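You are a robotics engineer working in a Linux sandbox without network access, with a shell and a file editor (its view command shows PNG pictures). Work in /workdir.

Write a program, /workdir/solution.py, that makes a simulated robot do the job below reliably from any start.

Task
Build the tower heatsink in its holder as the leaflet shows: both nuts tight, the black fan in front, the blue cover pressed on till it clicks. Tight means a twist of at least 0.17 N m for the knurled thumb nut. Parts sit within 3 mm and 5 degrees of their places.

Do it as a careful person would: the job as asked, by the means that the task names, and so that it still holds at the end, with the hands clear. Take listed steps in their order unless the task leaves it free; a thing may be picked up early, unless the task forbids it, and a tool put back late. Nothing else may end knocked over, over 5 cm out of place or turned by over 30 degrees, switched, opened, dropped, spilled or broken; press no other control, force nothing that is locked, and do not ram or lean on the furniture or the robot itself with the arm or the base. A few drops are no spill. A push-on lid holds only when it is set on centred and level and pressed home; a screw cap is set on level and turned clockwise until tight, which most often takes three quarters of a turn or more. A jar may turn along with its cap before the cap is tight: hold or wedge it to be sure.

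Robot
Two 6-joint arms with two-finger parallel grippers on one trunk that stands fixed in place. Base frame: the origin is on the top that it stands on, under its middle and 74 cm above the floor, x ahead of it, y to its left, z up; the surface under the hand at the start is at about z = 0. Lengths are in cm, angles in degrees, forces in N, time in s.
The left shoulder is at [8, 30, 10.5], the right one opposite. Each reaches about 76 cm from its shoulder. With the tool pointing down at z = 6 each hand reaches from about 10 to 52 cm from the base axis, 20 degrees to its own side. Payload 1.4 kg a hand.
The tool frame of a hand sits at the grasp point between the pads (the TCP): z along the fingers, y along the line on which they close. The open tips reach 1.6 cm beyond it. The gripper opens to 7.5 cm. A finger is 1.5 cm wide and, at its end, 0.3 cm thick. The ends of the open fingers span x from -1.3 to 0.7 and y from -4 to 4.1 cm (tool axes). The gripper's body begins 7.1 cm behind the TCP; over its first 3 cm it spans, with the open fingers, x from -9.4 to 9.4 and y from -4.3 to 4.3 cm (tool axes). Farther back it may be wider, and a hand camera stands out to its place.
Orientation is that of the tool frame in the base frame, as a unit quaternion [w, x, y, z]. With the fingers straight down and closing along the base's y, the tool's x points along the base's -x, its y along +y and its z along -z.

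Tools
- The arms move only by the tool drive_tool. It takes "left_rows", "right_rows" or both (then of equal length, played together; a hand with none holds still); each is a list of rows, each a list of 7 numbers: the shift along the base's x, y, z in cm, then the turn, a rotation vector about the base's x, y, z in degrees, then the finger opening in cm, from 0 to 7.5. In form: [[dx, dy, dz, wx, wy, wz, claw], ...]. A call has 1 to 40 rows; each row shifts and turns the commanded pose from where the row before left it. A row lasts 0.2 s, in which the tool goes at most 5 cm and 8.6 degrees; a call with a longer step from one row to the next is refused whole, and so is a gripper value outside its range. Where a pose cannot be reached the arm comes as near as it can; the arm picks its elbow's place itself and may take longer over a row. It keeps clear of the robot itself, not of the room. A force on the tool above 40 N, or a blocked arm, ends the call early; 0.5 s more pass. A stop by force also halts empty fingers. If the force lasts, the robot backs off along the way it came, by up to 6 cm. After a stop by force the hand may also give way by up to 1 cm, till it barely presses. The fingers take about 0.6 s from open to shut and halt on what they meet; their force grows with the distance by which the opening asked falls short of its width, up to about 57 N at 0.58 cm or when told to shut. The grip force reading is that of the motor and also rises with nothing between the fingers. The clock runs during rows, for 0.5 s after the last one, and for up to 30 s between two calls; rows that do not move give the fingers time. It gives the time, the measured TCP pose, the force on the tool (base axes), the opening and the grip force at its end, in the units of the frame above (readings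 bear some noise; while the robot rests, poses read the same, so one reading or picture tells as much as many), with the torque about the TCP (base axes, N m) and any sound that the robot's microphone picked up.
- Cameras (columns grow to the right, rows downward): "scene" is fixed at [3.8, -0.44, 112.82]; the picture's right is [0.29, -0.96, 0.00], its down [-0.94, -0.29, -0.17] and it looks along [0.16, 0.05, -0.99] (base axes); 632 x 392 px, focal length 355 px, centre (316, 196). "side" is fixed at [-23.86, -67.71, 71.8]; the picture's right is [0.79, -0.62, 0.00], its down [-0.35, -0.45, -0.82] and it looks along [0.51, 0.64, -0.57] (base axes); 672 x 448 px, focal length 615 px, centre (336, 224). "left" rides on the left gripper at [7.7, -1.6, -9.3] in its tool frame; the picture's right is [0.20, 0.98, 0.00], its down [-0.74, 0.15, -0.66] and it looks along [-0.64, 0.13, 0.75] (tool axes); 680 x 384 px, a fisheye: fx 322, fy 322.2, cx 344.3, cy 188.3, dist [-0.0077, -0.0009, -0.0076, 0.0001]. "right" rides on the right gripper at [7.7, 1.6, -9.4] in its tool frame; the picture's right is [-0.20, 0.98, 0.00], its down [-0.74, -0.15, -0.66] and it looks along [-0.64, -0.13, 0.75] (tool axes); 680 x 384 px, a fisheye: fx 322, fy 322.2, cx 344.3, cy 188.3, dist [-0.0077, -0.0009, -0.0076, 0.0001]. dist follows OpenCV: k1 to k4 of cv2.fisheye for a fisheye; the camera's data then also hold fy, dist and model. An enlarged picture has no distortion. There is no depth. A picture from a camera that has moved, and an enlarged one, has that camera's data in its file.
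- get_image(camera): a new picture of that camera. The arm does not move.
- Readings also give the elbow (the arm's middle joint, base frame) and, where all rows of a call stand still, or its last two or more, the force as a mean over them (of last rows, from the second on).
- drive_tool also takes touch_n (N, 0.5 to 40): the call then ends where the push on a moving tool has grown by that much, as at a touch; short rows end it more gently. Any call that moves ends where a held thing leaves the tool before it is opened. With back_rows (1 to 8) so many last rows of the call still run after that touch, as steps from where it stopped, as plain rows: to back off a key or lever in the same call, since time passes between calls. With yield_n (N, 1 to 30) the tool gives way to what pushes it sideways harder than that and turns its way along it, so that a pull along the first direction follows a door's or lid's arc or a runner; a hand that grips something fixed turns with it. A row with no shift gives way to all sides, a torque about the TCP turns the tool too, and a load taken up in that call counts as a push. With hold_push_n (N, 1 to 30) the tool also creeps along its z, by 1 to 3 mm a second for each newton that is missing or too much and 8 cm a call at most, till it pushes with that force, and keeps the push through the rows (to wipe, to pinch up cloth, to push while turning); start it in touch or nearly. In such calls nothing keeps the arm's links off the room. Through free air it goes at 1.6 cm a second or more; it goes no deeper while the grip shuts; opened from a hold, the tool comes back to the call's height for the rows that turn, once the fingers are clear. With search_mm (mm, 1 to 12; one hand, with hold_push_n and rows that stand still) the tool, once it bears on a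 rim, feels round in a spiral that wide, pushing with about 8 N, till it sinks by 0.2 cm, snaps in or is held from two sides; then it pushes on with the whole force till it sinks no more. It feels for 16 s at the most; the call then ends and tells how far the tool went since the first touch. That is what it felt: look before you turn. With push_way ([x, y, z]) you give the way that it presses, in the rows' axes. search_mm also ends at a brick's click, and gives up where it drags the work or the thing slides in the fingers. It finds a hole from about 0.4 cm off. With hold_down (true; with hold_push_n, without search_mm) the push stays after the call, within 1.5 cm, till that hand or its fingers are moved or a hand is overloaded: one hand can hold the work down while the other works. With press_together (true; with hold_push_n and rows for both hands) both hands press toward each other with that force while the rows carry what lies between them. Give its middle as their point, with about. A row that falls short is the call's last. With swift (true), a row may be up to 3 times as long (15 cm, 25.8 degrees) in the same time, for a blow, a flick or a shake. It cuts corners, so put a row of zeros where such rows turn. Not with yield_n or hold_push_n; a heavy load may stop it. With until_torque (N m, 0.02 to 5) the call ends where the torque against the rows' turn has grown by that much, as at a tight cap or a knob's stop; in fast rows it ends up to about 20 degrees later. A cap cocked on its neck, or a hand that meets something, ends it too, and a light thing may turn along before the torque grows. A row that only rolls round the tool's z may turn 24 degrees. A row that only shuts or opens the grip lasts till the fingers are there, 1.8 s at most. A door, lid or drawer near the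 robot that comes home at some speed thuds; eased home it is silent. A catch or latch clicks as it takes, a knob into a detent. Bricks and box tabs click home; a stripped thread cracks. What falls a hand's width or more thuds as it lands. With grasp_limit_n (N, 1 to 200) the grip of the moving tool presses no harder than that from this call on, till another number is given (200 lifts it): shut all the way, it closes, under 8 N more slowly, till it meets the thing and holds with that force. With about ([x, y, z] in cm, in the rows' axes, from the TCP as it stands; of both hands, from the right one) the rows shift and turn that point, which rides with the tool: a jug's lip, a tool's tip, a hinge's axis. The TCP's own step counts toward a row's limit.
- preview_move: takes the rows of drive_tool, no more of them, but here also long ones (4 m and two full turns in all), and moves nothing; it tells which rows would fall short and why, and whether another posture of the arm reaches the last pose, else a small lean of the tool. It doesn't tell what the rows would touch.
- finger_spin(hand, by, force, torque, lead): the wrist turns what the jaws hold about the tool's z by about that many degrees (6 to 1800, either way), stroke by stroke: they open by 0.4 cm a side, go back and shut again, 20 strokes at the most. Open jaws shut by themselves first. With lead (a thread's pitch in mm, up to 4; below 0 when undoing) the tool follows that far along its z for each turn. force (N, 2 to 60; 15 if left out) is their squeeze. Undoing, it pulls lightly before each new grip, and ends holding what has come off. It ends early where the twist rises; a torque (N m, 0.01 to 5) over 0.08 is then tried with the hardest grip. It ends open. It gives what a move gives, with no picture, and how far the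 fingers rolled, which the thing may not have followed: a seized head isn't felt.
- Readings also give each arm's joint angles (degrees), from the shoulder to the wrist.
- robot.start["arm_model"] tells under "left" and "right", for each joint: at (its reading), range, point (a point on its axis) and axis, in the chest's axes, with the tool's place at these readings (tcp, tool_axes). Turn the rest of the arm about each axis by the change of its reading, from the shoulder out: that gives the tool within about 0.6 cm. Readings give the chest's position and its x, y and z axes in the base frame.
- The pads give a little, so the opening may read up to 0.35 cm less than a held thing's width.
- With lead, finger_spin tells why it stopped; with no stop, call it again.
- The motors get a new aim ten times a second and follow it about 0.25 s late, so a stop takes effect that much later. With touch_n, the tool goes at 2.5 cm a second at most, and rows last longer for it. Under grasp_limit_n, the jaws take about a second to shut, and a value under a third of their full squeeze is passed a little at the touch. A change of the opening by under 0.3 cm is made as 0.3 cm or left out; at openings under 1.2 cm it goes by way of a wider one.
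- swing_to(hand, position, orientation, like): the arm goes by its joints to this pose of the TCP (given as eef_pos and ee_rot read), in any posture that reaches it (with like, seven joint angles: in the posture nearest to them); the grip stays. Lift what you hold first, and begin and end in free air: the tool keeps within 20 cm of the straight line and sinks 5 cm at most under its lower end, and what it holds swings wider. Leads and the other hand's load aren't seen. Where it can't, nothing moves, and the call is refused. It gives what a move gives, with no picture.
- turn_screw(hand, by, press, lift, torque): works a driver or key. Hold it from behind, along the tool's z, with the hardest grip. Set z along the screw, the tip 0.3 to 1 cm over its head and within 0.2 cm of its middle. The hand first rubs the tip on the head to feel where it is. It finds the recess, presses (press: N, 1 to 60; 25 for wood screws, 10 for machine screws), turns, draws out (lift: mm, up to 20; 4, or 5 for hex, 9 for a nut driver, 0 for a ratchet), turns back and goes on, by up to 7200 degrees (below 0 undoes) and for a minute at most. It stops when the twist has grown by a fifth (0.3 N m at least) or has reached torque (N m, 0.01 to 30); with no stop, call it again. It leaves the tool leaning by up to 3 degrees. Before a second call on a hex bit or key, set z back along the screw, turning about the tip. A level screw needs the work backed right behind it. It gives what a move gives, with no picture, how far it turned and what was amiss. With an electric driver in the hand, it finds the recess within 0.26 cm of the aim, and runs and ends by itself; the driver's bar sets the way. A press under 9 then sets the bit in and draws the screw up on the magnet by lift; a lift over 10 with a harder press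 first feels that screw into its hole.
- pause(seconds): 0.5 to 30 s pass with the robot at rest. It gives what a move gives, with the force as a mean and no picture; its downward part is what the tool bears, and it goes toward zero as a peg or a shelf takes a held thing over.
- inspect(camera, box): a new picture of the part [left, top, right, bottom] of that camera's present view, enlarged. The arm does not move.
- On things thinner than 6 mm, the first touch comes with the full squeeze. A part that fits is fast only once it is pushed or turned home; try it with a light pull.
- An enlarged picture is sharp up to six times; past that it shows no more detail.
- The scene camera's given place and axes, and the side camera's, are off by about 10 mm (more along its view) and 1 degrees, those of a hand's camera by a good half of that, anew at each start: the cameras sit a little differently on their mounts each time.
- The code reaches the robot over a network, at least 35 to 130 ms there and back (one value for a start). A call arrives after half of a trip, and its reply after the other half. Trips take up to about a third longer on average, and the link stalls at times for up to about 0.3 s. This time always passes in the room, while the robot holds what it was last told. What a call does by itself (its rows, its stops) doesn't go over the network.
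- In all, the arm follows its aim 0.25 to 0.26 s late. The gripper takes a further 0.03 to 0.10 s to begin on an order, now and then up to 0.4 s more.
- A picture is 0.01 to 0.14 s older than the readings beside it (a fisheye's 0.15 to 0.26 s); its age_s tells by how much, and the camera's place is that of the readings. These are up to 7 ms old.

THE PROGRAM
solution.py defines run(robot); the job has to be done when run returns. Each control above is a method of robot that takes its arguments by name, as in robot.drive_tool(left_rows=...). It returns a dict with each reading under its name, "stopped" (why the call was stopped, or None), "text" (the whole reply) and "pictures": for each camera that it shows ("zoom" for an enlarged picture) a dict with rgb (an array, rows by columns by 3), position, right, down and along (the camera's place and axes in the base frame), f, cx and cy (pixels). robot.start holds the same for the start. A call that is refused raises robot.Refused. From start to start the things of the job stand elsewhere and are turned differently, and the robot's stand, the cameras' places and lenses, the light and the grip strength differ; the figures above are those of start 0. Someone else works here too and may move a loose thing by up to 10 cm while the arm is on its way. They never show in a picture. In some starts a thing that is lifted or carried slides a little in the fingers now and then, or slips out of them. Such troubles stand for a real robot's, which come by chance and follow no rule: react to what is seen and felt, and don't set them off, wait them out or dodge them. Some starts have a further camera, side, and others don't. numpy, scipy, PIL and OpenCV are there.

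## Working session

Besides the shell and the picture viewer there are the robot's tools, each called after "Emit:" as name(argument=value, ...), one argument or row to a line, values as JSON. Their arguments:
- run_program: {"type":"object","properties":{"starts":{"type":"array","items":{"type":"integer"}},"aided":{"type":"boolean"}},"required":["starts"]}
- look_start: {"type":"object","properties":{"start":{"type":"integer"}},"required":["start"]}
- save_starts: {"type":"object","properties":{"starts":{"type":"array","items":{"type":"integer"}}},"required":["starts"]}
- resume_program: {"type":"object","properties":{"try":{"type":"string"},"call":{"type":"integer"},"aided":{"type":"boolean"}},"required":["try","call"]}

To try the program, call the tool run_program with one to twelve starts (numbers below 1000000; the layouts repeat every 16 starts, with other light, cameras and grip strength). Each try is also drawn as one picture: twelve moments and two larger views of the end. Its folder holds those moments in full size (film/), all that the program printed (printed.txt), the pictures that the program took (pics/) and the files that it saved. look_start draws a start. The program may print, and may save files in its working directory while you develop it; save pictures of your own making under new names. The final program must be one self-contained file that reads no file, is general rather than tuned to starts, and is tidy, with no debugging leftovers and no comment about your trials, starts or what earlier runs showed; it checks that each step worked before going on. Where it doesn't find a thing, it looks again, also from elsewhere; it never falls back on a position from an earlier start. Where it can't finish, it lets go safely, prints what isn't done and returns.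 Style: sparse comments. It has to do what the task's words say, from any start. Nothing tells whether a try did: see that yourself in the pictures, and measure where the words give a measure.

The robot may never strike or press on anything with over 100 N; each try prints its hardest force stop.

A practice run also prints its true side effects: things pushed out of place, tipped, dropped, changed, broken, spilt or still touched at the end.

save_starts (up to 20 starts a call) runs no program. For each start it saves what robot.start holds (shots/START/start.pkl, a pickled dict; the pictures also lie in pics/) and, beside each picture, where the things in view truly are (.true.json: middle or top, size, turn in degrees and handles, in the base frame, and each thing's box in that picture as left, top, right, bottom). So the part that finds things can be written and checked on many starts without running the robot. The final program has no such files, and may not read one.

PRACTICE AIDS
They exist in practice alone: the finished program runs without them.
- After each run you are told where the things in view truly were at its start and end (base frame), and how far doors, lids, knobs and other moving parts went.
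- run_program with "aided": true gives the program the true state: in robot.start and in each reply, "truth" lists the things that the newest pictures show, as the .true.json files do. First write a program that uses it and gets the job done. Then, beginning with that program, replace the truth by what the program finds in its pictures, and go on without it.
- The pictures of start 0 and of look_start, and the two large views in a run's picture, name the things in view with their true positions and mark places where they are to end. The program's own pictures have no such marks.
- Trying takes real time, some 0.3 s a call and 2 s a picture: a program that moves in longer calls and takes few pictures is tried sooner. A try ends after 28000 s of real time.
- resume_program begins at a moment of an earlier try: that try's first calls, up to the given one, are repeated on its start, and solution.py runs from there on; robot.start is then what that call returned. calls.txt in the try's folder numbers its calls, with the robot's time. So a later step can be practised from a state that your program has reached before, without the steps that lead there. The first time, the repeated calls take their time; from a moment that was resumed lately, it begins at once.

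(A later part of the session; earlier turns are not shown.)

```bash
cd /workdir; grep -E "^(63[6-9]|64[0-6]) " runs/062_start56/moves.txt | cut -c1-330; echo; grep -B3 -A3 "met something" runs/062_start54/moves.txt | cut -c1-330;  echo; grep -B6 -A3 "held up" runs/062_start59/moves.txt | cut -c1-230; echo;  grep -B3 -A3 "can't reach" runs/062_start58/moves.txt | cut -c1-200; tail -3 runs/062_start56/calls.txt | cut -c1-300
```

```text
636 drive t1368 r n40 d[-33.1   28.67  10.08 -24.2    5.04 141.3 ] c0.00  -> p[10.4  -9.11 16.92] F[-0.3 -0.6 -0.9] M[ 0.01  0.05 -0.02] o2.52 g58  
637 drive t1374 r n28 d[ -6.13  -2.07  -6.14 -25.35 -52.16  45.18] c0.00  -> p[  4.24 -11.43  10.56] F[ 0.2  -0.31 -0.73] M[-0.02  0.04  0.03] o2.52 g58  
638 drive t1375 r n3 d[ 0.06  0.05  0.16 -0.12 -0.57  0.41] c0.00  -> p[  4.31 -11.38  10.7 ] F[ 0.28 -0.15 -0.54] M[0.02 0.04 0.  ] o2.52 g58  
639 drive t1377 r n14 d[ 6.37  1.55 -3.48  0.44 -0.76 -0.26] c0.00  -> p[  7.33 -10.53   8.76] F[-1.6  0.1 -0.9] M[-0.02  0.07 -0.02] o2.52 g58  ["right hand out of reach, approached as far as the arm can: row 6 (row 6: the arm would meet the robot's body; short by 0.6 cm and 0.0 degrees)"]
640 drive t1378 r n9 d[ 3.38  0.74 -1.39  0.6  -1.34 -0.32] c0.00  -> p[  7.33 -10.53   8.76] F[-1.1  0.2 -1.6] M[-0.04  0.02 -0.01] o2.50 g58  ["right hand out of reach, approached as far as the arm can: row 1 (row 1: the arm would meet the robot's body; short by 0.5 cm and 0.0 degrees)"]
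641 drive t1378 r n9 d[ 3.38  0.74 -1.39  0.6  -1.34 -0.32] c0.00  -> p[  7.33 -10.53   8.76] F[-1.   0.1 -1.4] M[ 0.01  0.05 -0.03] o2.50 g58  ["right hand out of reach, approached as far as the arm can: row 1 (row 1: the arm would meet the robot's body; short by 0.5 cm and 0.0 degrees)"]
642 drive t1379 r n9 d[ 3.38  0.74 -1.39  0.6  -1.34 -0.32] c0.00  -> p[  7.33 -10.53   8.77] F[-0.9  0.6 -0.6] M[ 0.    0.05 -0.01] o2.50 g58  ["right hand out of reach, approached as far as the arm can: row 1 (row 1: the arm would meet the robot's body; short by 0.5 cm and 0.0 degrees)"]
643 drive t1380 r n9 d[ 3.38  0.74 -1.4   0.6  -1.34 -0.32] c0.00  -> p[  7.34 -10.54   8.77] F[-1.7 -0.9 -0.2] M[-0.04  0.06 -0.02] o2.50 g57  ["right hand out of reach, approached as far as the arm can: row 1 (row 1: the arm would meet the robot's body; short by 0.6 cm and 0.0 degrees)"]
644 drive t1381 r n9 d[ 3.37  0.75 -1.4   0.6  -1.34 -0.32] c0.00  -> p[  7.34 -10.54   8.77] F[-0.4  0.2 -1.2] M[ 0.01  0.09 -0.01] o2.50 g58  ["right hand out of reach, approached as far as the arm can: row 1 (row 1: the arm would meet the robot's body; short by 0.6 cm and 0.0 degrees)"]
645 drive t1382 r n9 d[ 3.37  0.75 -1.4   0.6  -1.34 -0.32] c0.00  -> p[  7.34 -10.54   8.77] F[-0.7  0.7 -1.1] M[-0.02  0.06 -0.02] o2.50 g58  ["right hand out of reach, approached as far as the arm can: row 1 (row 1: the arm would meet the robot's body; short by 0.6 cm and 0.0 degrees)"]
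646 drive t1383 r n9 d[ 3.37  0.75 -1.4   0.6  -1.34 -0.32] c0.00  -> p[  7.34 -10.54   8.77] F[-1.4  0.6 -1.2] M[-0.01  0.04 -0.04] o2.50 g58  ["right hand out of reach, approached as far as the arm can: row 1 (row 1: the arm would meet the robot's body; short by 0.5 cm and 0.0 degrees)"]

# study pack 0 0.79 [-4.42 -3.09  0.   -0.    0.   -0.17]
# goal 1.42
485 drive t1096 r n13 d[-4.34 -2.94  0.13 -0.23 -0.33 -0.22] c7.00  -> p[ 18.16 -33.15   4.89] F[-0.4  0.7  0.4] M[-0.01 -0.02  0.02] o7.00 g0  ["right hand out of reach, approached as far as the arm can: row 6 (row 6: the arm would meet the robot's body; short by 0.5 cm and 0.0 degrees)"]
# TROUBLE the right arm met something on its way
# relay pack right 0.58 0 [20.82  0.55  0.  ] [ 0.  0. 60.] True 90 -20
# goal 2.23
489 drive t1102 r n16 d[-1.87 -2.25  4.74 36.77 26.1  -1.71] c7.00  -> p[ 16.1  -35.45   9.51] F[0.   0.29 0.18] M[-0.02 -0.02 -0.01] o7.00 g0  

# CHECKPOINT held3 t=307 real=605 cpu=341 rss=374
# goal 0.20
129 drive t312 l n18 d[-10.23 -29.62   2.76  -2.15   3.01  -0.83] c0.00  -> p[ 33.72 -11.31  16.05] F[-0.88  1.33 -0.83] M[ 0.01  0.02 -0.02] o6.50 g52  
130 drive t315 l n8 d[ 2.45  0.2  -2.5   0.02 -0.29 -0.05] c0.00  -> p[ 35.79 -11.05  14.41] F[-6.44  1.95 14.95] M[ 0.    0.52 -0.16] o6.50 g53  
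131 drive t316 l n4 d[ 0.43 -0.06 -1.03  0.24  0.01  0.95] c0.00  -> p[ 36.87 -11.06  14.12] F[-6.86  3.85 17.82] M[-0.03  0.49 -0.23] o6.50 g52  
132 drive t318 l n5 d[-0.72  0.08  2.68 -0.01  0.05  0.01] c0.00  -> p[ 36.15 -11.06  15.22] F[-0.93  2.75 -1.28] M[ 0.01 -0.02 -0.02] o6.50 g53  
# TROUBLE the left arm is held up
# goal 0.20
133 drive t320 l n9 d[ 0.11 -0.14 -3.53  0.32  1.85 -0.14] c0.00  -> p[ 36.42 -10.95  13.3 ] F[-7.06  0.7  20.53] M[0.55 0.56 0.5 ] o6.50 g53  
134 drive t321 l n3 d[-0.   -0.02 -0.6  -0.    0.    0.  ] c0.00  -> p[ 36.47 -10.96  13.14] F[-9.62  1.06 24.04] M[0.69 0.49 0.64] o6.50 g53  

579 drive t1380 r n31 d[  17.53  -27.16   -4.52    3.7    45.43 -157.22] c7.00  -> p[ 56.45 -37.82   8.07] F[-3.59  0.7  -1.58] M[-0.04 -0.19  0.01] o7.00 g0  
580 drive t1381 r n2 d[0. 0. 0. 0. 0. 0.] c7.00  -> p[ 56.51 -37.82   8.21] F[-4.34  0.53 -1.75] M[-0.03 -0.2  -0.01] o7.00 g0  
581 drive t1382 r n4 d[-1.5   0.05 -0.28  0.46  3.88 -0.17] c7.00  -> p[ 57.47 -38.18   7.93] F[-1.29  0.06 -1.84] M[-0.08 -0.48  0.  ] o7.00 g0  
# TROUBLE the right arm can't reach its goal
# relay pack right 0.73 0 [20.82  0.55  0.  ] [0. 0. 0.] True 90 20
# goal 3.00
582 drive t1385 r n4 d[-2.12 -1.24  0.11 -8.54  2.91 -1.18] c7.00  -> p[ 52.61 -39.09   7.65] F[ 2.23 -0.62 -0.04] M[-0.04 -0.15  0.01] o7.00 g0  
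644 1381.0 s drive_tool
645 1381.9 s drive_tool
646 1382.7 s drive_tool
```

```bash
cd /workdir && wc -l src/* && cat src/i_hands.py
```

```text
   115 src/a_geo.py
   142 src/b_shape.py
   191 src/c_parts.py
   198 src/d_fit.py
    62 src/e_chain.py
   336 src/f_arm.py
   207 src/g_find.py
   304 src/h_bench.py
   426 src/i_hands.py
   350 src/j_steps.py
  2331 total

# ---------------------------------------------------------------- taking and setting down

FIRM, SLID = (0.12, 0.07, 0.12, 0.6, 0.8, 0.7), (0.3, 0.12, 0.3, 2, 5, 2)
# How far a part may move in its place.
PLAY = {"base": (0.04, 0.04, 0.01, 0.1, 0.1, 0.6), "pipe": (0.03, 0.03, 0.02, 0.5, 0.8, 0.4),
        "bar": (0.06, 0.06, 0.02, 0.3, 0.2, 0.8), "nut": (0.06, 0.06, 0.05, 1, 1, 1),
        "pack": (0.08, 0.08, 0.04, 0.3, 0.3, 0.7), "black fan": (0.1, 0.1, 0.05, 0.5, 0.5, 1),
        "white fan": (0.1, 0.1, 0.05, 0.5, 0.5, 1), "cover": (0.1, 0.1, 0.1, 1, 1, 1)}


class Grasp:
    """Where the finger tips go in a part's frame, how wide the part is there, and how the fingers come to it."""

    def __init__(self, tips, yaw, pitch, width, opening, come, merit=1.0):
        T = tool_at((0, 0, 0), yaw, pitch)
        corners = carry(T, [(FINGER[0, k], 0, TIP) for k in (1, 2)])
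        self.T = pose(tips - np.r_[corners[:, :2].mean(0), corners[:, 2].min()]) @ T
        self.before = pose(come) @ self.T
        self.width, self.opening, self.merit = width, opening, merit
        self.yaw, self.pitch = yaw, pitch  # dev
        self.span, self.shut, self.sort = (0, 0), self, (yaw, pitch // 20)

    def moved(self, T):
        other = copy.copy(self)
        other.T, other.before = T @ self.T, T @ self.before
        return other

    def askew(self, angle):
        """This grasp with the hand turned against the part, which comes into line as the fingers shut."""
        other = self.moved(swivelled(np.eye(4), self.T[:3, 3], angle * Z))
        other.opening, other.merit = min(self.opening + 0.05 * abs(angle), OPEN), self.merit * (0.7 - 0.01 * abs(angle))
        return other


def leaning(tips, yaw, pitches, width, opening, come, merit=1.0):
    """Grasps that differ in pitch; the first is the best."""
    return [Grasp(tips, yaw, pitch, width, opening, come, merit - 0.005 * abs(pitch - pitches[0])) for pitch in pitches]


def any_lean(tips, yaw, width, opening, height, merit=1.0):
    return leaning(tips, yaw, (20, *range(-20, 20, 5), *range(25, 51, 5)), width, opening, height * Z, merit)


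def shifted(tips, way, *details):
    """Grasps at the middle of two faces, and less good ones to both sides of it."""
    return [g for k in (0, -1, 1) for g in any_lean(np.add(tips, k * way), *details, 1 - 0.3 * abs(k))]


CARRYING = {
    "base": shifted((0, 0, 0.2), 1.5 * X, 0, 3.58, 5.4, 2.5) + any_lean((0, 0, 0.5), 90, 5.2, 5.9, 3.4, 0.8),
    "bar": shifted((0, 0, 0.2), 3 * X, 0, 2.8, 4.6, 2.6) + any_lean((0, 0, 0.95), 90, 4.4, 6, 2, 0.7),
    "nut": any_lean((0, 0, 0.35), 0, 2 * NUT_R, 3.8, 2.2),
    "pack": shifted((0, 0, 0.3), 2 * Y, 90, 5.2, 7, 2.7),
    "cover": shifted((0, 0, 0.2), 1.8 * Y, 90, 4.8, 6.6, 2.3),
}
CARRYING["black fan"] = CARRYING["white fan"] = [
    g for yaw in (90, -90) for g in shifted((-0.6, 0, 5.6), 1.8 * Y, yaw, 2.51, 4.4, 3.5)]
MAKESHIFT = {name: [g.askew(side * angle) for g in grasps for side in SIDES for angle in (10, 20, 30, 40)
                    if g.width / np.cos(np.radians(angle)) + 3 * np.tan(np.radians(angle)) < 7.2]
             for name, grasps in CARRYING.items() if name != "nut"}
# The base is too heavy to come into line, but its studs can be taken from any side.
MAKESHIFT["base"] = [g for yaw in range(0, 360, 15)
                     for g in leaning((-STUD_X, 0, 1.5), yaw, (30, 45, 15, 0, -15), 0.49, 2.4, 2.4 * Z, 0.7)]


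def when_lying(turn, tips, yaw, width, opening, pitches=range(-40, 51, 5)):
    """Grasps from above for a part that lies turned; the tips' place is given in the part's frame."""
    grasps = [Grasp((0, 0, 0), yaw + back, pitch, width, opening, Z).moved(pose(tips, np.negative(turn)))
              for back in (0, 180) for pitch in pitches]
    for grasp in grasps:
        grasp.before, grasp.shut = grasp.T @ pose(-2.5 * Z), grasp
    return grasps


def from_below(grasp, slant):
    """A grasp for a fan on its rails: one finger slides under its edge at a slant, the other one comes down on it."""
    under = grasp.T[:3, 3] + TIP * grasp.T[:3, 2] + grasp.opening / 2 * X
    other = grasp.moved(pose((1.3 - under[0]) * X) @ swivelled(np.eye(4), under, slant * np.cross(grasp.T[:3, 2], X)))
    other.before, other.merit = pose(-3 * grasp.T[:3, 2]) @ other.T, 1.2 - 0.01 * slant
    return other


FAN_ENDS = [g for turn, z in (((0, 0, 0), 6.7), (ON_HEAD, 1.3))
            for g in when_lying(turn, (-0.55, 0, z), 90, 2.51, 4.4, range(-30, 31, 15))]
RIGHTING = {
    "base": when_lying(ON_SIDE, (0.75, 0.3, 0.55), 0, 1.1, 2.6, (-15, 0, 15)),
    "pipe": when_lying(ON_BACK, (PIPE_R, 0, 4), 0, 2 * (LEG_Y + PIPE_R), OPEN)
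    + [g for side in SIDES for g in when_lying(ON_BACK, (PIPE_R, side * LEG_Y, 5), 0, 2 * PIPE_R, 2.6)],
    "bar": when_lying(ON_SIDE, (0, -0.2, 0.9), 0, 1.8, 3.4) + when_lying(ON_HEAD, (3.3, 0, 1.2), 0, 2.8, 4.6),
    "nut": when_lying(ON_SIDE, (0, -0.3, 0.62), 0, NUT_H, 2.8, (0,))
    + when_lying(ON_HEAD, (0, 0, 1.05), 0, 2 * NUT_R, 3.8),
    "pack": when_lying(ON_SIDE, (0, 2.2, 1), 90, 5.2, 7) + when_lying(ON_BACK, (-1, 0, 1), 90, PACK_H, 3.6),
    "cover": when_lying(ON_SIDE, (0, 1.8, 0.7), 90, 4.8, 6.6) + when_lying(ON_BACK, (-0.8, 0, 0.7), 90, 1.4, 3)
    + when_lying(ON_HEAD, (0, 2.4, 1.15), 90, 4.8, 6.6),
}
RIGHTING["black fan"] = RIGHTING["white fan"] = [
    *(g for side in SIDES for g in when_lying(ON_FRONT, (0.9, side * 4.19, 5.5), 0, 0.58, 2)),
    *FAN_ENDS, *(from_below(g, slant) for g in FAN_ENDS for slant in (20, 30))]
LIFT = {name: 5 if name == "pipe" else 3.5 for name in PLAY}


def turns_of(body):
    period = KINDS[body.name].period
    return [flat(0, 0, 0, yaw) for yaw in np.arange(0, 360, 18 if period == 1 else period or 360)]


def headroom(T, opening):
    """How high the lowest point of a hand is at each of these poses."""
    balls = hand_balls(round(opening, 1), 0)
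    return (carry(T, balls[:, :3])[..., 2] - balls[:, 3]).min(-1)


def releases(body, rest, grasp):
    """Poses in which a part can be let go so that it comes to this rest, each with its pose after that."""
    found = []
    for T in rest.rest @ turns_of(body):
        lean, corners = unit((T @ grasp.T)[:3, 2] * [1, 1, 0]), carry(T, body.shape.corners)
        balance = np.degrees(np.arctan2((corners @ lean).max(), corners[:, 2].max() / 2))
        for angle in np.arange(0, np.clip(balance - 20, 1, 41), 5):
            tilted = pose(turn=angle * np.cross(Z, lean)) @ T
            part, hand = carry(tilted, body.shape.corners)[:, 2].min(), headroom(tilted @ grasp.T, grasp.opening) + 0.05
            if hand - 0.01 * angle > part - 0.03 * angle:
                found.append((angle, raised(tilted, -min(part, hand - 0.01 * angle)), T))
    found.sort(key=lambda f: f[0])
    second = [f for f in found[1:] if f[0] == found[0][0] + 10 * (found[0][0] > 0)]
    return [f[1:] for f in found[:1] + second[:1]]


class Hands(Bench):
    def from_stand(self, arm, q, opening):
        P, radii = arm.balls(q, opening)
        return self.stand.gaps(P[:, :-2], radii[:-2]).min(1)

    def allowed(self, arm, grasp, place):
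        q = arm.solve([place @ grasp.T, place @ grasp.before])[0]
        return all(arm.allows(posture, grasp.opening) for posture in q[self.from_stand(arm, q, grasp.opening) < 1.3])

    def freedom(self, arm, body, places, grasps):
        """For each place of a body and each grasp: above 0 where the arm can come to it and lift it."""
        T, before = (np.reshape([[place @ getattr(g, key) for g in grasps] for place in places], (-1, 4, 4))
                     for key in ("T", "before"))
        q, free = np.zeros((len(T), 6)), np.zeros(len(T))
        openings = np.tile([g.opening for g in grasps], len(places))
        for opening in set(openings):
            ok = openings == opening
            free[ok] = headroom(T[ok], opening) > -0.1
            for poses in (T, before, raised(T, LIFT[body.name])):
                ok &= free > 0
                if ok.any():
                    q[ok], room = arm.solve(poses[ok], None if poses is T else q[ok])
                    free[ok] = np.minimum(free[ok], (room - ROOM) / 12)
                ok &= free > 0
                if ok.any():
                    clear = arm.clearance(q[ok], opening, [body, self.top, self.stand], other=False) - 0.25
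                    near, wrist = self.from_stand(arm, q[ok], opening), arm.model(q[ok])[2][:, 3:, 2].min(1)
                    near = np.maximum(near - 0.25, 0.05 * (near + 2.4))
                    free[ok] = np.min([free[ok], clear, near, (wrist - 7) / 3], 0)
        return np.maximum(free.reshape(len(places), -1), 0) * [g.merit for g in grasps]

    def options(self, arm, body, grasps):
        """Ways to take a body where it stands, as (freedom, arm, grasp, pose of the body); the best first."""
        places = [body.T @ turn for turn in turns_of(body)]
        free = self.freedom(arm, body, places, grasps) * [0.6 ** body.tried.count((arm, g.sort)) for g in grasps]
        eyes = np.array([(place @ g.before @ arm.mount)[:3, 3] for place in places for g in grasps])
        for b in [b for b in self.around(body, 40) if b.name != "pipe"]:
            hidden = b.shape.hides(carry(inv(b.T), body.middle() + 0.5 * Z), carry(inv(b.T), eyes))
            free[hidden.reshape(free.shape)] *= 0.1
        return sorted(((free[i, k], arm, grasps[k], places[i]) for i, k in np.argwhere(free)), key=lambda o: -o[0])

    def spots(self, body, rest, away):
        """Free places on the table that lie at least so far away from the holder, the handier ones first."""
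        P = lattice((14, 44), (-42, 30), 0.3, 23)
        P = P[(norm(P - self.holder.T[:3, 3]) > away) & (norm((P - body.middle())[:, :2]) > 2.5)]
        size = norm(carry(rest, body.shape.frame)[:, :2]).max()
        room = np.min([b.shape.distance(carry(inv(b.T), P), 12) for b in self.obstacles()
                       if b not in (body, self.top)], 0) - size
        order = np.argsort(norm(P - (24, -2, 0)) - 4 * np.minimum(room, 4))
        return P[order][room[order] > 1.2] * [1, 1, 0]

    def best_spot(self, body, carrier, grasp, release, rest, arm, grasps, away):
        """Where a carrier can best leave a body for the arm to take it, with the merit of that place."""
        best, turns = (0, None), turns_of(body)[::3 if body.name == "nut" else 1]
        spots = self.spots(body, rest, away)[:96]
        for k in range(0, len(spots), 8):
            places = np.array([flat(*p, yaw) for p in spots[k:k + 8] for yaw in range(0, 360, 30)])
            free = self.freedom(carrier, body, places @ release, [grasp])[:, 0] / grasp.merit
            places, free = places[free > 0], free[free > 0]
            if len(places):
                then = np.max([self.freedom(arm, body, places @ rest @ turn, grasps).max(1) for turn in turns], 0)
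                merit = np.minimum(then, free + 0.2) + free / (20 + k / 8)
                best = max(best, (merit.max(), places[merit.argmax()]), key=lambda b: b[0])
            if best[0] > 0.6:
                break
        return best

    def relay(self, body, arm, grasps, away=0):
        """Moves a body to where the arm can take it with one of the grasps, or at least to a handier place or rest."""
        rests, upright = RESTS[body.name], body.kind is KINDS[body.name]
        choice = CARRYING.get(body.name, grasps) if upright else RIGHTING[body.name]
        ways = [o for a in self.arms for o in self.options(a, body, choice)]
        if upright and max([o[0] for o in ways], default=0) < 0.3:
            ways += [o for a in self.arms for o in self.options(a, body, MAKESHIFT.get(body.name, choice))]
        ways.sort(key=lambda o: -o[0])
        for k, rest in enumerate(rests[:1 if upright else rests.index(body.kind) + 1]):
            onward = [g for g in RIGHTING[body.name] if any(releases(body, r, g.shut) for r in rests[:k])]
            tried, plans = set(), []
            for free, carrier, grasp, place in ways:
                if len(tried) >= 5 or (carrier, grasp.sort) in tried or not self.allowed(carrier, grasp, place):
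                    continue
                for release, T in releases(body, rest, grasp.shut):
                    tried.add((carrier, grasp.sort))
                    taker = (carrier, onward) if onward else (arm, grasps)
                    merit, spot = self.best_spot(body, carrier, grasp.shut, release, T, *taker, away)
                    plans += [(merit * free, carrier, grasp, place, spot @ release, spot @ T)] if merit else []
                if plans and max(p[0] for p in plans) > 0.4 * free:
                    break
            if plans:
                merit, carrier, grasp, place, release, T = max(plans, key=lambda p: p[0])
                note('relay', body.name, carrier.side, merit, k, release[:3, 3], turn_of(release), grasp is grasp.shut, grasp.yaw, grasp.pitch)
                if self.pick(carrier, body, grasp, place):
                    body.kind, body.home = rest, (release, T)
                    self.set_down(carrier, release, T)
                    if not upright:
                        self.examine(body)
                return
        raise Trouble(f"no hand can take the {body.name}")

    def set_down(self, arm, release, T):
        """Lets the held body go at one pose, from which it comes to rest at the other."""
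        level = np.allclose(release, T, atol=0.01)
        arm.go(raised(release, 2.5) @ inv(arm.grip), 0.3)
        self.lower(arm, release, beyond=1.0 * level, within=0.8)
        body = self.let_go(arm)
        self.add(body.name, body).expect(nudge(T, gap(body.T, release) * [1, 1, 0, 0, 0, 1]), SEEN_FROM_AFAR)
        if level:
            self.study(arm, body)

    def fetch(self, body, arm, grasps):
        for _ in range(12):
            ways = self.options(arm, body, grasps) if body.kind is KINDS[body.name] or body.name == "pipe" else []
            way = next((way for way in ways if self.allowed(*way[1:])), None)
            if not way or len(body.tried) % 4 >= 2 and body.name != "pipe":
                self.relay(body, arm, grasps)
            elif self.pick(arm, body, *way[2:]):
                return
        raise Lost(f"the {body.name} can't be taken")

    def back_off(self, arm, T):
        """A pose behind T from which the camera has a wider view of what the hand would hold at T."""
        back = -(T @ arm.mount)[:3, 2]
        poses = np.array([pose(a * back + b * Z) @ T for a, b in ((7, 3), (5, 4), (3, 5), (2, 3), (0, 3), (0, 0))])
        q, room = arm.solve(poses)
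        return poses[np.minimum(np.minimum(arm.clearance(q), room - ROOM), 2).argmax()]

    def pick(self, arm, body, grasp, place):
        """Tells whether the body hangs in the fingers."""
        body.expect(place, body.doubt)
        body.tried.append((arm, grasp.sort))
        self.park(arm.other)
        if arm.claw < grasp.opening and arm.clearance(arm.q, grasp.opening)[0] > 1:
            arm.jaws(grasp.opening)
        arm.go(self.back_off(arm, place @ grasp.before), 1)
        arm.jaws(grasp.opening)
        for step in range(4):
            place = body.T
            if step:
                arm.go(place @ grasp.before, 0.2)
            if not self.study(arm, body):
                if step:
                    arm.go(self.back_off(arm, place @ grasp.before), 1)
                if not (step and self.study(arm, body)):
                    self.find_again(body)
                return False
            if self.freedom(arm, body, [body.T], [grasp]).max() == 0:
                return False
            if step and norm(gap(body.T, place)[:3]) < 0.5:
                break
        if not self.take(arm, body, grasp):
            return False
        self.things.remove(body)
        body.home = body.T, body.T
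        arm.line(raised(body.T @ grasp.T, LIFT[body.name]), 0.8)
        self.check_grip(arm, arm.look())
        if body.kind is RESTS[body.name][0] and grasp is grasp.shut and norm(gap(arm.grip, inv(grasp.T))[:3]) > 0.6:
            self.set_down(arm, *body.home)
        return arm.held is body

    def take(self, arm, body, grasp):
        T = body.T @ grasp.T
        arm.settle(body.T @ grasp.before, 0.15)
        arm.line(T, 0.5, touch_n=12)
        arm.settle(T, 0.2, 2)
        note('grasp miss', gap(T, arm.T))
        arm.jaws(0)
        note('width', arm.opening, grasp.width)
        if not max(grasp.width - 0.6, 0.2) < arm.opening < grasp.width + (0.25 if grasp is grasp.shut else 1.6):
            arm.jaws(grasp.opening)
            arm.line(body.T @ grasp.before)
            return False
        arm.held, arm.grasp, arm.grip = body, grasp.shut, inv(grasp.shut.T) @ grasp.T @ inv(arm.T) @ body.T
        arm.grip[1, 3] = inv(grasp.shut.T)[1, 3]
        arm.first_grip = arm.grip
        return True

    def check_grip(self, arm, views):
        """Measures how the held body sits in the fingers."""
        body, camera, others = arm.held, views[0].camera, self.around(arm.held)
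        tool = camera.T @ inv(arm.mount)
        doubt, camera.doubt = camera.doubt, None
        body.expect(tool @ arm.first_grip, spread(FIRM, tool) * (4 if body.name == "pipe" else 1))
        fit(views, [body], 0.2, others)
        firm, arm.grip = agreement(views, body, others), inv(tool) @ body.T
        body.expect(raised(tool @ arm.first_grip, -0.3), spread(SLID, tool) + spread((0, 0, 0.7, 0, 0, 0)))
        slid = fit_widely(views, body, body, others)
        note('grip', body.name, firm, gap(arm.grip, arm.first_grip), slid, gap(inv(tool) @ body.T, arm.first_grip))
        if slid > max(firm + 0.08, 0.3):
            note('SLID')
            arm.grip = arm.first_grip = inv(tool) @ body.T
        camera.doubt, body.T = doubt, tool @ arm.grip
        snap('grip', views, [body], others)
        for view in views:
            view.screens = [*view.screens[:1], (body.shape, inv(camera.T) @ body.T)]

    def sight(self, arm, focus):
        views = arm.look()
        arm.zoom(views, focus)
        self.check_grip(arm, views)
        self.fix(arm, views)

    def bring_watcher(self, arm, target):
        found = [self.viewpoints(arm.other, target, far, range(-45, 46, 15), range(0, 61, 10)) for far in (21, 25)]
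        T, q = (np.concatenate(part) for part in zip(*found))
        if not len(q):
            raise Trouble(f"the {arm.other.side} camera finds no place to watch from")
        aim = (T @ arm.other.mount)[:, :3, 2]
        best = norm(aim - unit([0.6, -1, -0.35])).argmin()
        note('watchers', len(q), aim[best])
        arm.other.jaws(OPEN)
        arm.other.swing(q[best])

    def watch(self, arm, focus):
        """Measures with the other hand's camera where the held body is."""
        views, body = arm.other.look(), arm.held
        arm.other.zoom(views, focus)
        camera = views[0].camera
        for view in views:
            view.screens = [*view.screens, (make_fingers(round(arm.opening, 1)), inv(camera.T) @ arm.T)]
        body.expect(arm.load, spread((0.25, 0.25, 0.25, 1, 1, 1)))
        self.things.append(body)
        self.fix(arm.other, views)
        self.things.remove(body)
        doubt, camera.doubt = camera.doubt, None
        fit_widely(views[1:], body, body, self.built)
        camera.doubt = doubt
        fit(views, [*self.built, body], 0.1, self.things)
        note('watch', agreement(views, body, self.built), gap(body.T, body.prior), np.sqrt(np.diag(body.rest)))
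        snap('watch', views, [*self.built, body])
        arm.grip = inv(arm.T) @ body.T

    def align(self, arm, goal, height, focus, within=0.1):
        """Brings the held body over its goal, by sight; goal gives a pose by the newest measures."""
        for _ in range(3):
            arm.settle(raised(goal(), height) @ inv(arm.grip), within, 3)
            self.sight(arm, focus)
            miss = gap(raised(goal(), height), arm.load)
            note('align', miss, truly(self, arm.held))
            if max(norm(miss[:2]), norm(miss[3:]) / 8) < within + 0.15:
                break

    def feed(self, arm, goal, mouth, focus):
        """Feels the held body past the rim that it meets at the height mouth over its goal."""
        for _ in range(4):
            self.align(arm, goal, mouth + 0.5, focus)
            T, shift = goal(), np.array([0, 0, mouth - 0.5])
            arm.alight(raised(T, mouth + 0.2), 0.08)
            for k in range(9):
                arm.line(pose(shift) @ T @ inv(arm.grip), 0.15)
                miss = gap(arm.load, T)
                note('feed', shift, miss - [0, 0, mouth, 0, 0, 0], arm.force)
                if miss[2] < mouth - 0.22:
                    return
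                shift[:2] = np.clip(shift[:2] + 0.07 * spiral(k) - miss[:2], -0.6, 0.6)
            arm.line(raised(T, mouth + 0.5) @ inv(arm.grip), 0.3)
        raise Trouble(f"the {arm.held.name} doesn't go in")

    def lower(self, arm, T, force=8, beyond=0.4, within=0.3):
        """Lowers the held body till it bears on its place."""
        aim = T
        for k in range(9):
            arm.line(raised(aim, -beyond) @ inv(arm.grip), 0.3, touch_n=force + k)
            miss = gap(arm.load, T)
            note('lower', miss, arm.force)
            if miss[2] < within + 0.2 * max(k - 4, 0):
                return
            aim = pose((*spiral(k) * 0.11, 0)) @ T
            arm.line(raised(aim, miss[2] + 0.3) @ inv(arm.grip), 0.3)
            self.check_grip(arm, arm.look())
            arm.settle(raised(aim, gap(arm.load, T)[2]) @ inv(arm.grip), 0.07, 2)
        raise Trouble(f"the {arm.held.name} sticks on its way down")

    def let_go(self, arm):
        body, grasp = arm.held, arm.grasp
        body.expect(arm.load)
        arm.held = None
        arm.jaws(grasp.opening)
        arm.line(body.T @ grasp.before @ inv(grasp.T) @ inv(body.T) @ arm.T, 0.8)
        return body

    def seated(self, arm, body, T):
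        """Looks whether a part that was let go in the holder is in its place; else it is left as it was seen."""
        views = arm.look()
        body.expect(T, spread((0.2, 0.2, 0.3, 2, 2, 2)))
        arm.zoom(views, body.corners())
        fit(views, [*self.built, body], 0.3, self.things)
        near, close = agreement(views, body, self.built), body.T
        views[0].camera.doubt = None
        body.expect(raised(T, 0.4), spread((0.35, 0.35, 0.7, 5, 5, 4)))
        body.score = fit_widely(views, body, body, self.built)
        if body.score < near + 0.06:
            body.score, body.T = near, close
        miss = gap(body.T, T)
        note('seated', body.name, near, body.score, miss, truly(self, body))
        snap('seated', views, [*self.built, body])
        least = 0.45 if body.name == "pipe" else 0.33
        return body.score > least and norm(miss[:2]) < 0.36 and abs(miss[2]) < 0.27 and norm(miss[3:]) < 5
```

```bash
cd /workdir && cat src/j_steps.py
```

```text
# ---------------------------------------------------------------- the steps of the leaflet

BAR_Z, NUT_Z, THREAD_START, STUD_TOP, PIPE_TOP, LEAD = 2.2, 3.0, 3.45, PLATE + STUD_H, PLATE + 0.5 + PIPE_H, 0.08
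PACKS_TOP, COVER_H, SNUG, TIGHT = COMB_TOP + 4 * PACK_H, 1.4, 0.14, 0.27
PIPE_PLACES, HOVER = (PITCH, 0, -PITCH), PIPE_TOP + 1.1
BUILDING = {
    "base": leaning((0, 0, 0.5), -90, (25, 20), 5.2, 5.9, 3.4 * Z),
    "pipe": leaning((0.6, 0, 5), 0, (45, 40, 50), 2 * (LEG_Y + PIPE_R), OPEN, -3 * X)
    + [Grasp((PIPE_R - 0.54 * np.cos(np.radians(pitch)), 0, 6), 0, pitch, 2 * (LEG_Y + PIPE_R), OPEN, -3 * X, 0.3)
       for pitch in (50, 55, 60)],
    "bar": leaning((3.9, 0, 0.2), 0, (0,), 2.8, 4.6, 2.6 * Z),
    "pack": leaning((0, -0.8, 0.9), 90, (25, 30, 35), 5.2, 7, 2.2 * Z),
    "black fan": leaning((-0.6, 0.7, 6.5), 90, (45, 40, 50, 55), 2.51, 4.4, 3.5 * Z),
    "white fan": leaning((-0.6, -0.7, 6.5), -90, (50, 40, 45, 55), 2.51, 4.4, 3.5 * Z),
    "cover": leaning((0, 0.4, 0.35), 90, (30, 35, 25), 4.8, 6.6, 2.2 * Z),
}


class Job(Hands):
    def place(self, x, z, yaw=0.0):
        return self.holder.T @ flat(x, 0, z, yaw)

    def region(self, x, y, z):
        return carry(self.holder.T, lattice(x, y, z, 2))

    def over(self, name, x, z, yaw=0.0):
        """A place that is reckoned from where a built part was last seen."""
        T = [b for b in self.built[1:] if b.name == name][-1].T
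        return flat(*T[:2, 3], 0, yaw_of(T)) @ flat(x, 0, z, yaw)

    def on_pipes(self, z):
        """The middle of the pipes' tips, at a height."""
        tips = np.array([carry(b.T, (0, 0, PIPE_H)) - x * self.holder.T[:3, 0]
                         for b, x in zip([b for b in self.built[1:] if b.name == "pipe"], PIPE_PLACES)])
        return flat(*(tips.min(0) + tips.max(0))[:2] / 2, z, yaw_of(self.holder.T))

    def next_one(self, name):
        if not self.named(name):
            return self.find(name)
        if name == "pipe":
            return min(self.named(name), key=lambda b: b.T[0, 3])
        return min(self.named(name), key=lambda b: norm(b.T[:2, 3] - self.holder.T[:2, 3]))

    def make_room(self, arm, tools):
        """Moves fans away that stand where the hand has to work."""
        balls = arm.balls(arm.solve(tools)[0], 5.0)
        for fan in self.named("black fan") + self.named("white fan"):
            for _ in range(3):
                if fan.gaps(*balls).min() < 0.8:
                    self.relay(fan, self.right, BUILDING[fan.name], away=22)

    def install(self, name, arm, insert, seat, height, grasps=None):
        """Fetches a part and has insert bring it down to its seat from that height, as often as it takes."""
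        grasps, body, reason = grasps or BUILDING[name], self.next_one(name), "it doesn't sit in its place"
        rooms = [arm.solve([raised(seat, z) @ g.T for z in (0, height)])[1].min() for g in grasps]
        grasps = [g for g, room in zip(grasps, rooms) if room >= min(max(rooms), 7) or name == "nut"]
        for _ in range(8):
            try:
                for hand in self.arms:
                    if hand.held and (hand is not arm or hand.grasp not in grasps):
                        self.set_down(hand, *hand.held.home)
                if body in self.things:
                    if seat[2, 3] < COMB_TOP:
                        self.make_room(arm, [seat @ flat(0, 0, z, yaw) @ g.T for g in grasps for z in (0, height)
                                             for yaw in np.linspace(*g.span, 6)])
                    self.fetch(body, arm, grasps)
                    keep(self, 'held%d' % len(self.built))
                if arm.held:
                    insert(arm, seat)
                    self.let_go(arm)
                if self.confirm(arm, body, seat):
                    body.expect(seat, spread(PLAY[name]))
                    self.built.append(body)
                    return
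            except Trouble as trouble:
                note('TROUBLE', trouble)
                reason = trouble
                if isinstance(trouble, Dropped):
                    self.after_slip(seat)
        raise Lost(reason)

    def after_slip(self, seat):
        (arm,) = [a for a in self.arms if a.held]
        body = self.let_go(arm)
        note('slipped at', body.T[:3, 3])
        if not self.in_line(body.T, seat, 1.5):
            self.add(body.name, body)
            if body.name == "pipe" and self.in_line(body.T, body.home[1]):
                body.expect(body.home[1], SEEN_FROM_AFAR)
            else:
                self.find_again(body)

    def confirm(self, arm, body, seat):
        """Tells whether a part that was let go is in its seat; if not, it is taken or looked for again."""
        if "fan" in body.name and self.seated(arm.other, body, seat):
            return True
        turn = flat(0, 0, 0, np.mean(arm.grasp.span))
        for again in (False, True):
            if again:
                arm.go(self.back_off(arm, seat @ turn @ arm.grasp.before), 1)
            if self.seated(arm, body, seat):
                return True
        unseen = body.score < 0.35
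        if unseen:
            body.expect(seat)
        if body.name == "nut":
            body.expect(flat(*body.T[:3, 3], yaw_of(seat)) @ turn)
        arm.go(body.T @ arm.grasp.before)
        if not self.take(arm, body, arm.grasp):
            self.find_again(self.add(body.name, body))
        elif unseen and body.name != "nut":
            self.lower(arm, seat)
            self.let_go(arm)
            return True
        return False

    @staticmethod
    def in_line(A, B, within=2):
        return norm(A[:2, 3] - B[:2, 3]) < within

    def hover(self, arm, T):
        if self.in_line(arm.load, T) and arm.load[2, 3] < T[2, 3] + 1:
            arm.line(T @ inv(arm.grip), 0.4)
        else:
            arm.go(T @ inv(arm.grip), 0.3)

    def put(self, arm, goal, mouth, focus):
        self.hover(arm, raised(goal(), mouth + 1.1))
        self.feed(arm, goal, mouth, focus)

    def set_base(self, arm, T):
        focus = self.region((-6, 6), (-3, 3), (1, 4))
        self.hover(arm, raised(T, 5.2))
        self.align(arm, lambda: T, 5.2, focus, 0.2)
        self.feed(arm, lambda: T, 0.42, focus)
        self.lower(arm, T)

    def set_pipe(self, arm, T):
        self.put(arm, lambda: T, COMB_TOP - PLATE - 0.8, self.region((-2, 2), (-4, 4), (2, 9)))
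        self.lower(arm, T)

    def set_bar(self, arm, T):
        if not self.in_line(arm.load, T) or arm.load[2, 3] > PIPE_TOP:
            # The wrist can't hold the bar level above the pipes, so its front end leads.
            for lean in range(17, 30, 3):
                top = T @ pose((3.9, 0, 12.6 + 0.16 * lean), (0, -lean, 0)) @ pose((-3.9, 0, 0))
                if arm.solve(top @ inv(arm.grip))[1][0] > 6:
                    break
            self.hover(arm, top)
            self.align(arm, lambda: top, 0, self.region((-5.5, 5.5), (-3, 3), (12, 15)), 0.2)
        arm.line(raised(T, 4) @ inv(arm.grip), touch_n=12)
        self.feed(arm, lambda: self.over("base", 0, BAR_Z), STUD_TOP - BAR_Z, self.region((-5.5, 5.5), (-2, 2), (2, 5)))
        self.lower(arm, T)

    def stroke_span(self, arm, stud, grasp):
        """The longest span of yaws through which the hand can turn a nut on a stud."""
        yaws, free = np.arange(-60, 190, 2.0), True
        for z in (0, 1.8):
            q, room = arm.solve([stud @ flat(0, 0, z, yaw) @ grasp.T for yaw in yaws])
            spare = [b for b in self.built + self.things if b.name in ("base", "bar", "black fan", "white fan")]
            free &= (room > 1.5) & (arm.clearance(q, 3.0, spare, other=False) > 0.25)
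        runs = np.flatnonzero(np.diff(np.r_[0, free, 0])).reshape(-1, 2) - [0, 1]
        return max(yaws[runs], key=np.ptp, default=np.zeros(2))

    def install_nut(self, x, pitches):
        grasps, stud = leaning((0, 0, 0.38), 0, pitches, 2 * NUT_R, 3.4, 2.2 * Z), self.place(x, NUT_Z)
        for grasp in grasps:
            grasp.span = self.stroke_span(self.right, stud, grasp)
        note('spans', *[g.span for g in grasps])
        widest = max(np.ptp(g.span) for g in grasps)
        if widest < 16:
            raise Lost("the hand has no room to turn the nut")
        self.install("nut", self.right, self.set_nut, stud, 1.2, [g for g in grasps if np.ptp(g.span) > 0.8 * widest])

    def set_nut(self, arm, T):
        x, (low, high) = (inv(self.holder.T) @ T)[0, 3], arm.grasp.span
        turned, slides, rows, idle = 0, 0, int((high - low) / 7.5) + 1, [0.05]

        def start():
            return self.over("bar", x, THREAD_START, high - 4)

        def stroke(yaws):
            z = max(THREAD_START - LEAD * turned / 360, NUT_Z)
            return arm.solve([self.over("bar", x, z, yaw) @ inv(arm.grip) for yaw in yaws], arm.q)[0]

        def yaw_now():
            return wrap(yaw_of(inv(self.holder.T) @ arm.load) - high) + high

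        def new_grip():
            back = stroke(np.linspace(yaw_now(), high, rows + 1)[1:])
            arm.follow(np.vstack([arm.aim, back]), [3.0] * (rows + 1))
            arm.aim = arm.aim + 0.25 * (arm.q - arm.aim)
            return back[[-1, -1]], [3.0, 0.0]

        if not self.in_line(arm.load, T, 0.6) or arm.load[2, 3] > THREAD_START + 0.15:
            self.put(arm, start, STUD_TOP - THREAD_START, self.region((x - 1.5, x + 1.5), (-1.5, 1.5), (3, 5.5)))
            arm.line(raised(start(), -0.1) @ inv(arm.grip), 0.15)
        snug = arm.follow(stroke(np.linspace(yaw_now(), low, 2 * rows + 1)[1:]), until_torque=SNUG)
        arm.grip = arm.first_grip = inv(arm.grasp.T)
        while turned < 3600:
            q, claws = new_grip()
            if snug:
                arm.follow(q, claws)
                peak = 0
                for yaw in np.arange(high - 3, low - 1, -3):
                    arm.follow(stroke([yaw]))
                    peak = max(peak, arm.torque[2] - np.median(idle))
                    note('tighten', turned, yaw, yaw_now(), arm.torque, np.median(idle), arm.opening, truly(self, arm.held)[:40])
                    if peak > TIGHT and turned > 1500:
                        return
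                # At the limit of their grip the fingers slide round the nut.
                snug, slides = peak > SNUG, slides + 1 if peak > 0.7 * TIGHT else 0
                if slides >= 3:
                    return
            else:
                q = np.vstack([q, stroke(np.linspace(high, low, rows + 1)[1:])])
                snug = arm.follow(q, claws + [0.0] * rows, until_torque=SNUG) or arm.torque[2] > np.median(idle) + SNUG
                idle += [] if snug else [arm.torque[2]]
                note('stroke', turned, yaw_now(), arm.torque, arm.force, arm.opening, truly(self, arm.held)[:40])
            turned += high - low
        if arm.line(raised(arm.T, 2), 0.3, touch_n=8):
            self.let_go(arm)
            raise Lost("the nut doesn't get tight")
        nut = arm.held
        self.set_down(arm, *nut.home)
        self.examine(nut)
        raise Trouble("the nut doesn't catch on its thread")

    def set_pack(self, arm, T):
        focus = self.region((-3, 3), (-4.2, 4.2), (11, 16.5))
        self.put(arm, lambda: self.on_pipes(T[2, 3]), PIPE_TOP - T[2, 3], focus)
        self.lower(arm, T)

    def set_fan(self, arm, T):
        side = np.sign((inv(self.holder.T) @ T)[0, 3])
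        focus = self.region((side, side * 5.2), (-4.5, 4.5), (11, 21))

        def at(out, y, z, tilt=0.0):
            T = self.over("pack", 0, PACKS_TOP) @ pose((side * (FAN_X + out), y, z), (-tilt, 0, 0))
            return T @ flat(0, 0, 0, 90 + 90 * side)

        def move(*where, pace=0.15):
            arm.line(at(*where) @ inv(arm.grip), pace)
            note('hook', gap(arm.load, at(0, 0, 0)), arm.force, arm.torque)
            return gap(arm.load, at(0, 0, 0))

        def hook():
            """One rail dips beside the packs and slides along them into its groove; then the other one follows."""
            move(0.25, 0.25, 1.1, 4, pace=0.4)
            self.watch(arm, focus)
            arm.alight(at(0.25, 0.25, 0.6, 4))
            move(0.25, 0.25, -0.08, 4)
            for out in np.arange(0.1, -0.55, -0.1):
                if move(out, -0.48, -0.15, 4)[1] < -0.24:
                    break
            return move(0.7 * out, -0.42, -0.7, 3)[2] < -0.48

        aside = np.zeros(3)
        if not (self.in_line(arm.load, T, 0.7) and arm.load[2, 3] < PACKS_TOP - 1):
            self.hover(arm, at(0, 0, 1.8))
            self.check_grip(arm, arm.look())
            self.bring_watcher(arm, self.place(side * 2, 15)[:3, 3])
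            if not any(hook() for _ in range(4)):
                raise Trouble(f"the {arm.held.name} doesn't go into its grooves")
            aside = side * 0.12 * X + 0.6 * gap(arm.load, at(0, 0, 0))[1] * Y
            arm.line(pose(aside) @ at(0, 0, -1.5) @ inv(arm.grip), 0.2)
        self.lower(arm, pose(aside) @ at(0, 0, -6.35), beyond=0, within=0.17)

    def set_cover(self, arm, T):
        focus, arm.snapped = self.region((-3, 3), (-4.2, 4.2), (11, 16)), False
        self.put(arm, lambda: self.on_pipes(PACKS_TOP), PIPE_TOP - PACKS_TOP, focus)
        arm.line(self.on_pipes(T[2, 3]) @ inv(arm.grip), 0.15)

    def press_cover(self):
        arm = self.right
        T = self.on_pipes(PACKS_TOP) @ Grasp((0, 0, COVER_H), 45, 18, 0, 0, Z).T
        arm.go(raised(T, 3), 0.5)
        arm.jaws(0)
        for _ in range(3):
            arm.settle(raised(T, 0.7))
            for depth in np.arange(-0.3, 4, 0.3):
                if arm.line(raised(T, -depth), 0.15) or arm.snapped:
                    break
                note('press', depth, gap(arm.T, T), arm.force)
            arm.line(raised(T, 3), 0.5)
            if arm.snapped:
                return
        raise Lost("the cover doesn't click")

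    def prepare(self):
        self.stand_back()
        self.survey()
        note([(b.name, b.T[:2, 3], round(yaw_of(b.T))) for b in self.things + self.built])
        for arm in self.arms:
            self.park(arm.other)
            self.calibrate(arm)
        for name in LOOSE:
            while len(self.named(name)) < KINDS[name].count:
                self.find(name)

    def steps(self):
        left, right, place = self.left, self.right, self.place
        yield "finding the parts", self.prepare
        yield "the base", lambda: self.install("base", left, self.set_base, place(0, PLATE), 5.2)
        for x in PIPE_PLACES:
            yield "the pipes", lambda x=x: self.install("pipe", left, self.set_pipe, place(x, PLATE + 0.5), 4.3)
        yield "the clamp bar", lambda: self.install("bar", right, self.set_bar, place(0, BAR_Z), 4)
        yield "the front nut", lambda: self.install_nut(-STUD_X, (-30, -25, -20))
        yield "the back nut", lambda: self.install_nut(STUD_X, (0, -3, -6, 3, 6))
        for z in np.arange(COMB_TOP, PACKS_TOP - 1, PACK_H):
            yield "the fin packs", lambda z=z: self.install("pack", right, self.set_pack, place(0, z), HOVER - z)
        yield "the white fan", lambda: self.install("white fan", right, self.set_fan, place(FAN_X, COMB_TOP, 180), 9.8)
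        yield "the black fan", lambda: self.install("black fan", right, self.set_fan, place(-FAN_X, COMB_TOP), 9.8)
        yield "the cover", lambda: self.install("cover", right, self.set_cover, place(0, PACKS_TOP + 0.15), 2)
        yield "pressing the cover on", self.press_cover

    def clear_away(self, arm):
        """Frees a hand and takes it away from the work."""
        if arm.held and not self.in_line(arm.load, self.holder.T, 6):
            self.set_down(arm, *arm.held.home)
        elif arm.held:
            arm.line(raised(arm.T, -arm.load[2, 3]), 0.3, touch_n=6)
            self.let_go(arm)
        self.park(arm)

    def build(self):
        steps = list(self.steps())
        for k, (_, step) in enumerate(steps):
            if k < getattr(self, 'first', 0): continue  # dev
            try:
                step()
            except (Lost, Trouble, self.robot.Refused) as reason:
                print(f"Stopped: {reason}. Not done:", ", ".join(dict.fromkeys(name for name, _ in steps[k:])))
                note('GAVE UP', reason)
                break
            self.first = k + 1  # dev
            keep(self, 'step%02d' % k)
        else:
            print("The heatsink is built.")
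        for arm in self.arms[::-1]:
            try:
                self.clear_away(arm)
            except (Trouble, self.robot.Refused) as reason:
                print(f"The {arm.side} hand isn't clear: {reason}")


def run(robot):
    SPY[0] = robot = Spy(robot)  # dev
    Job(robot).build()
```

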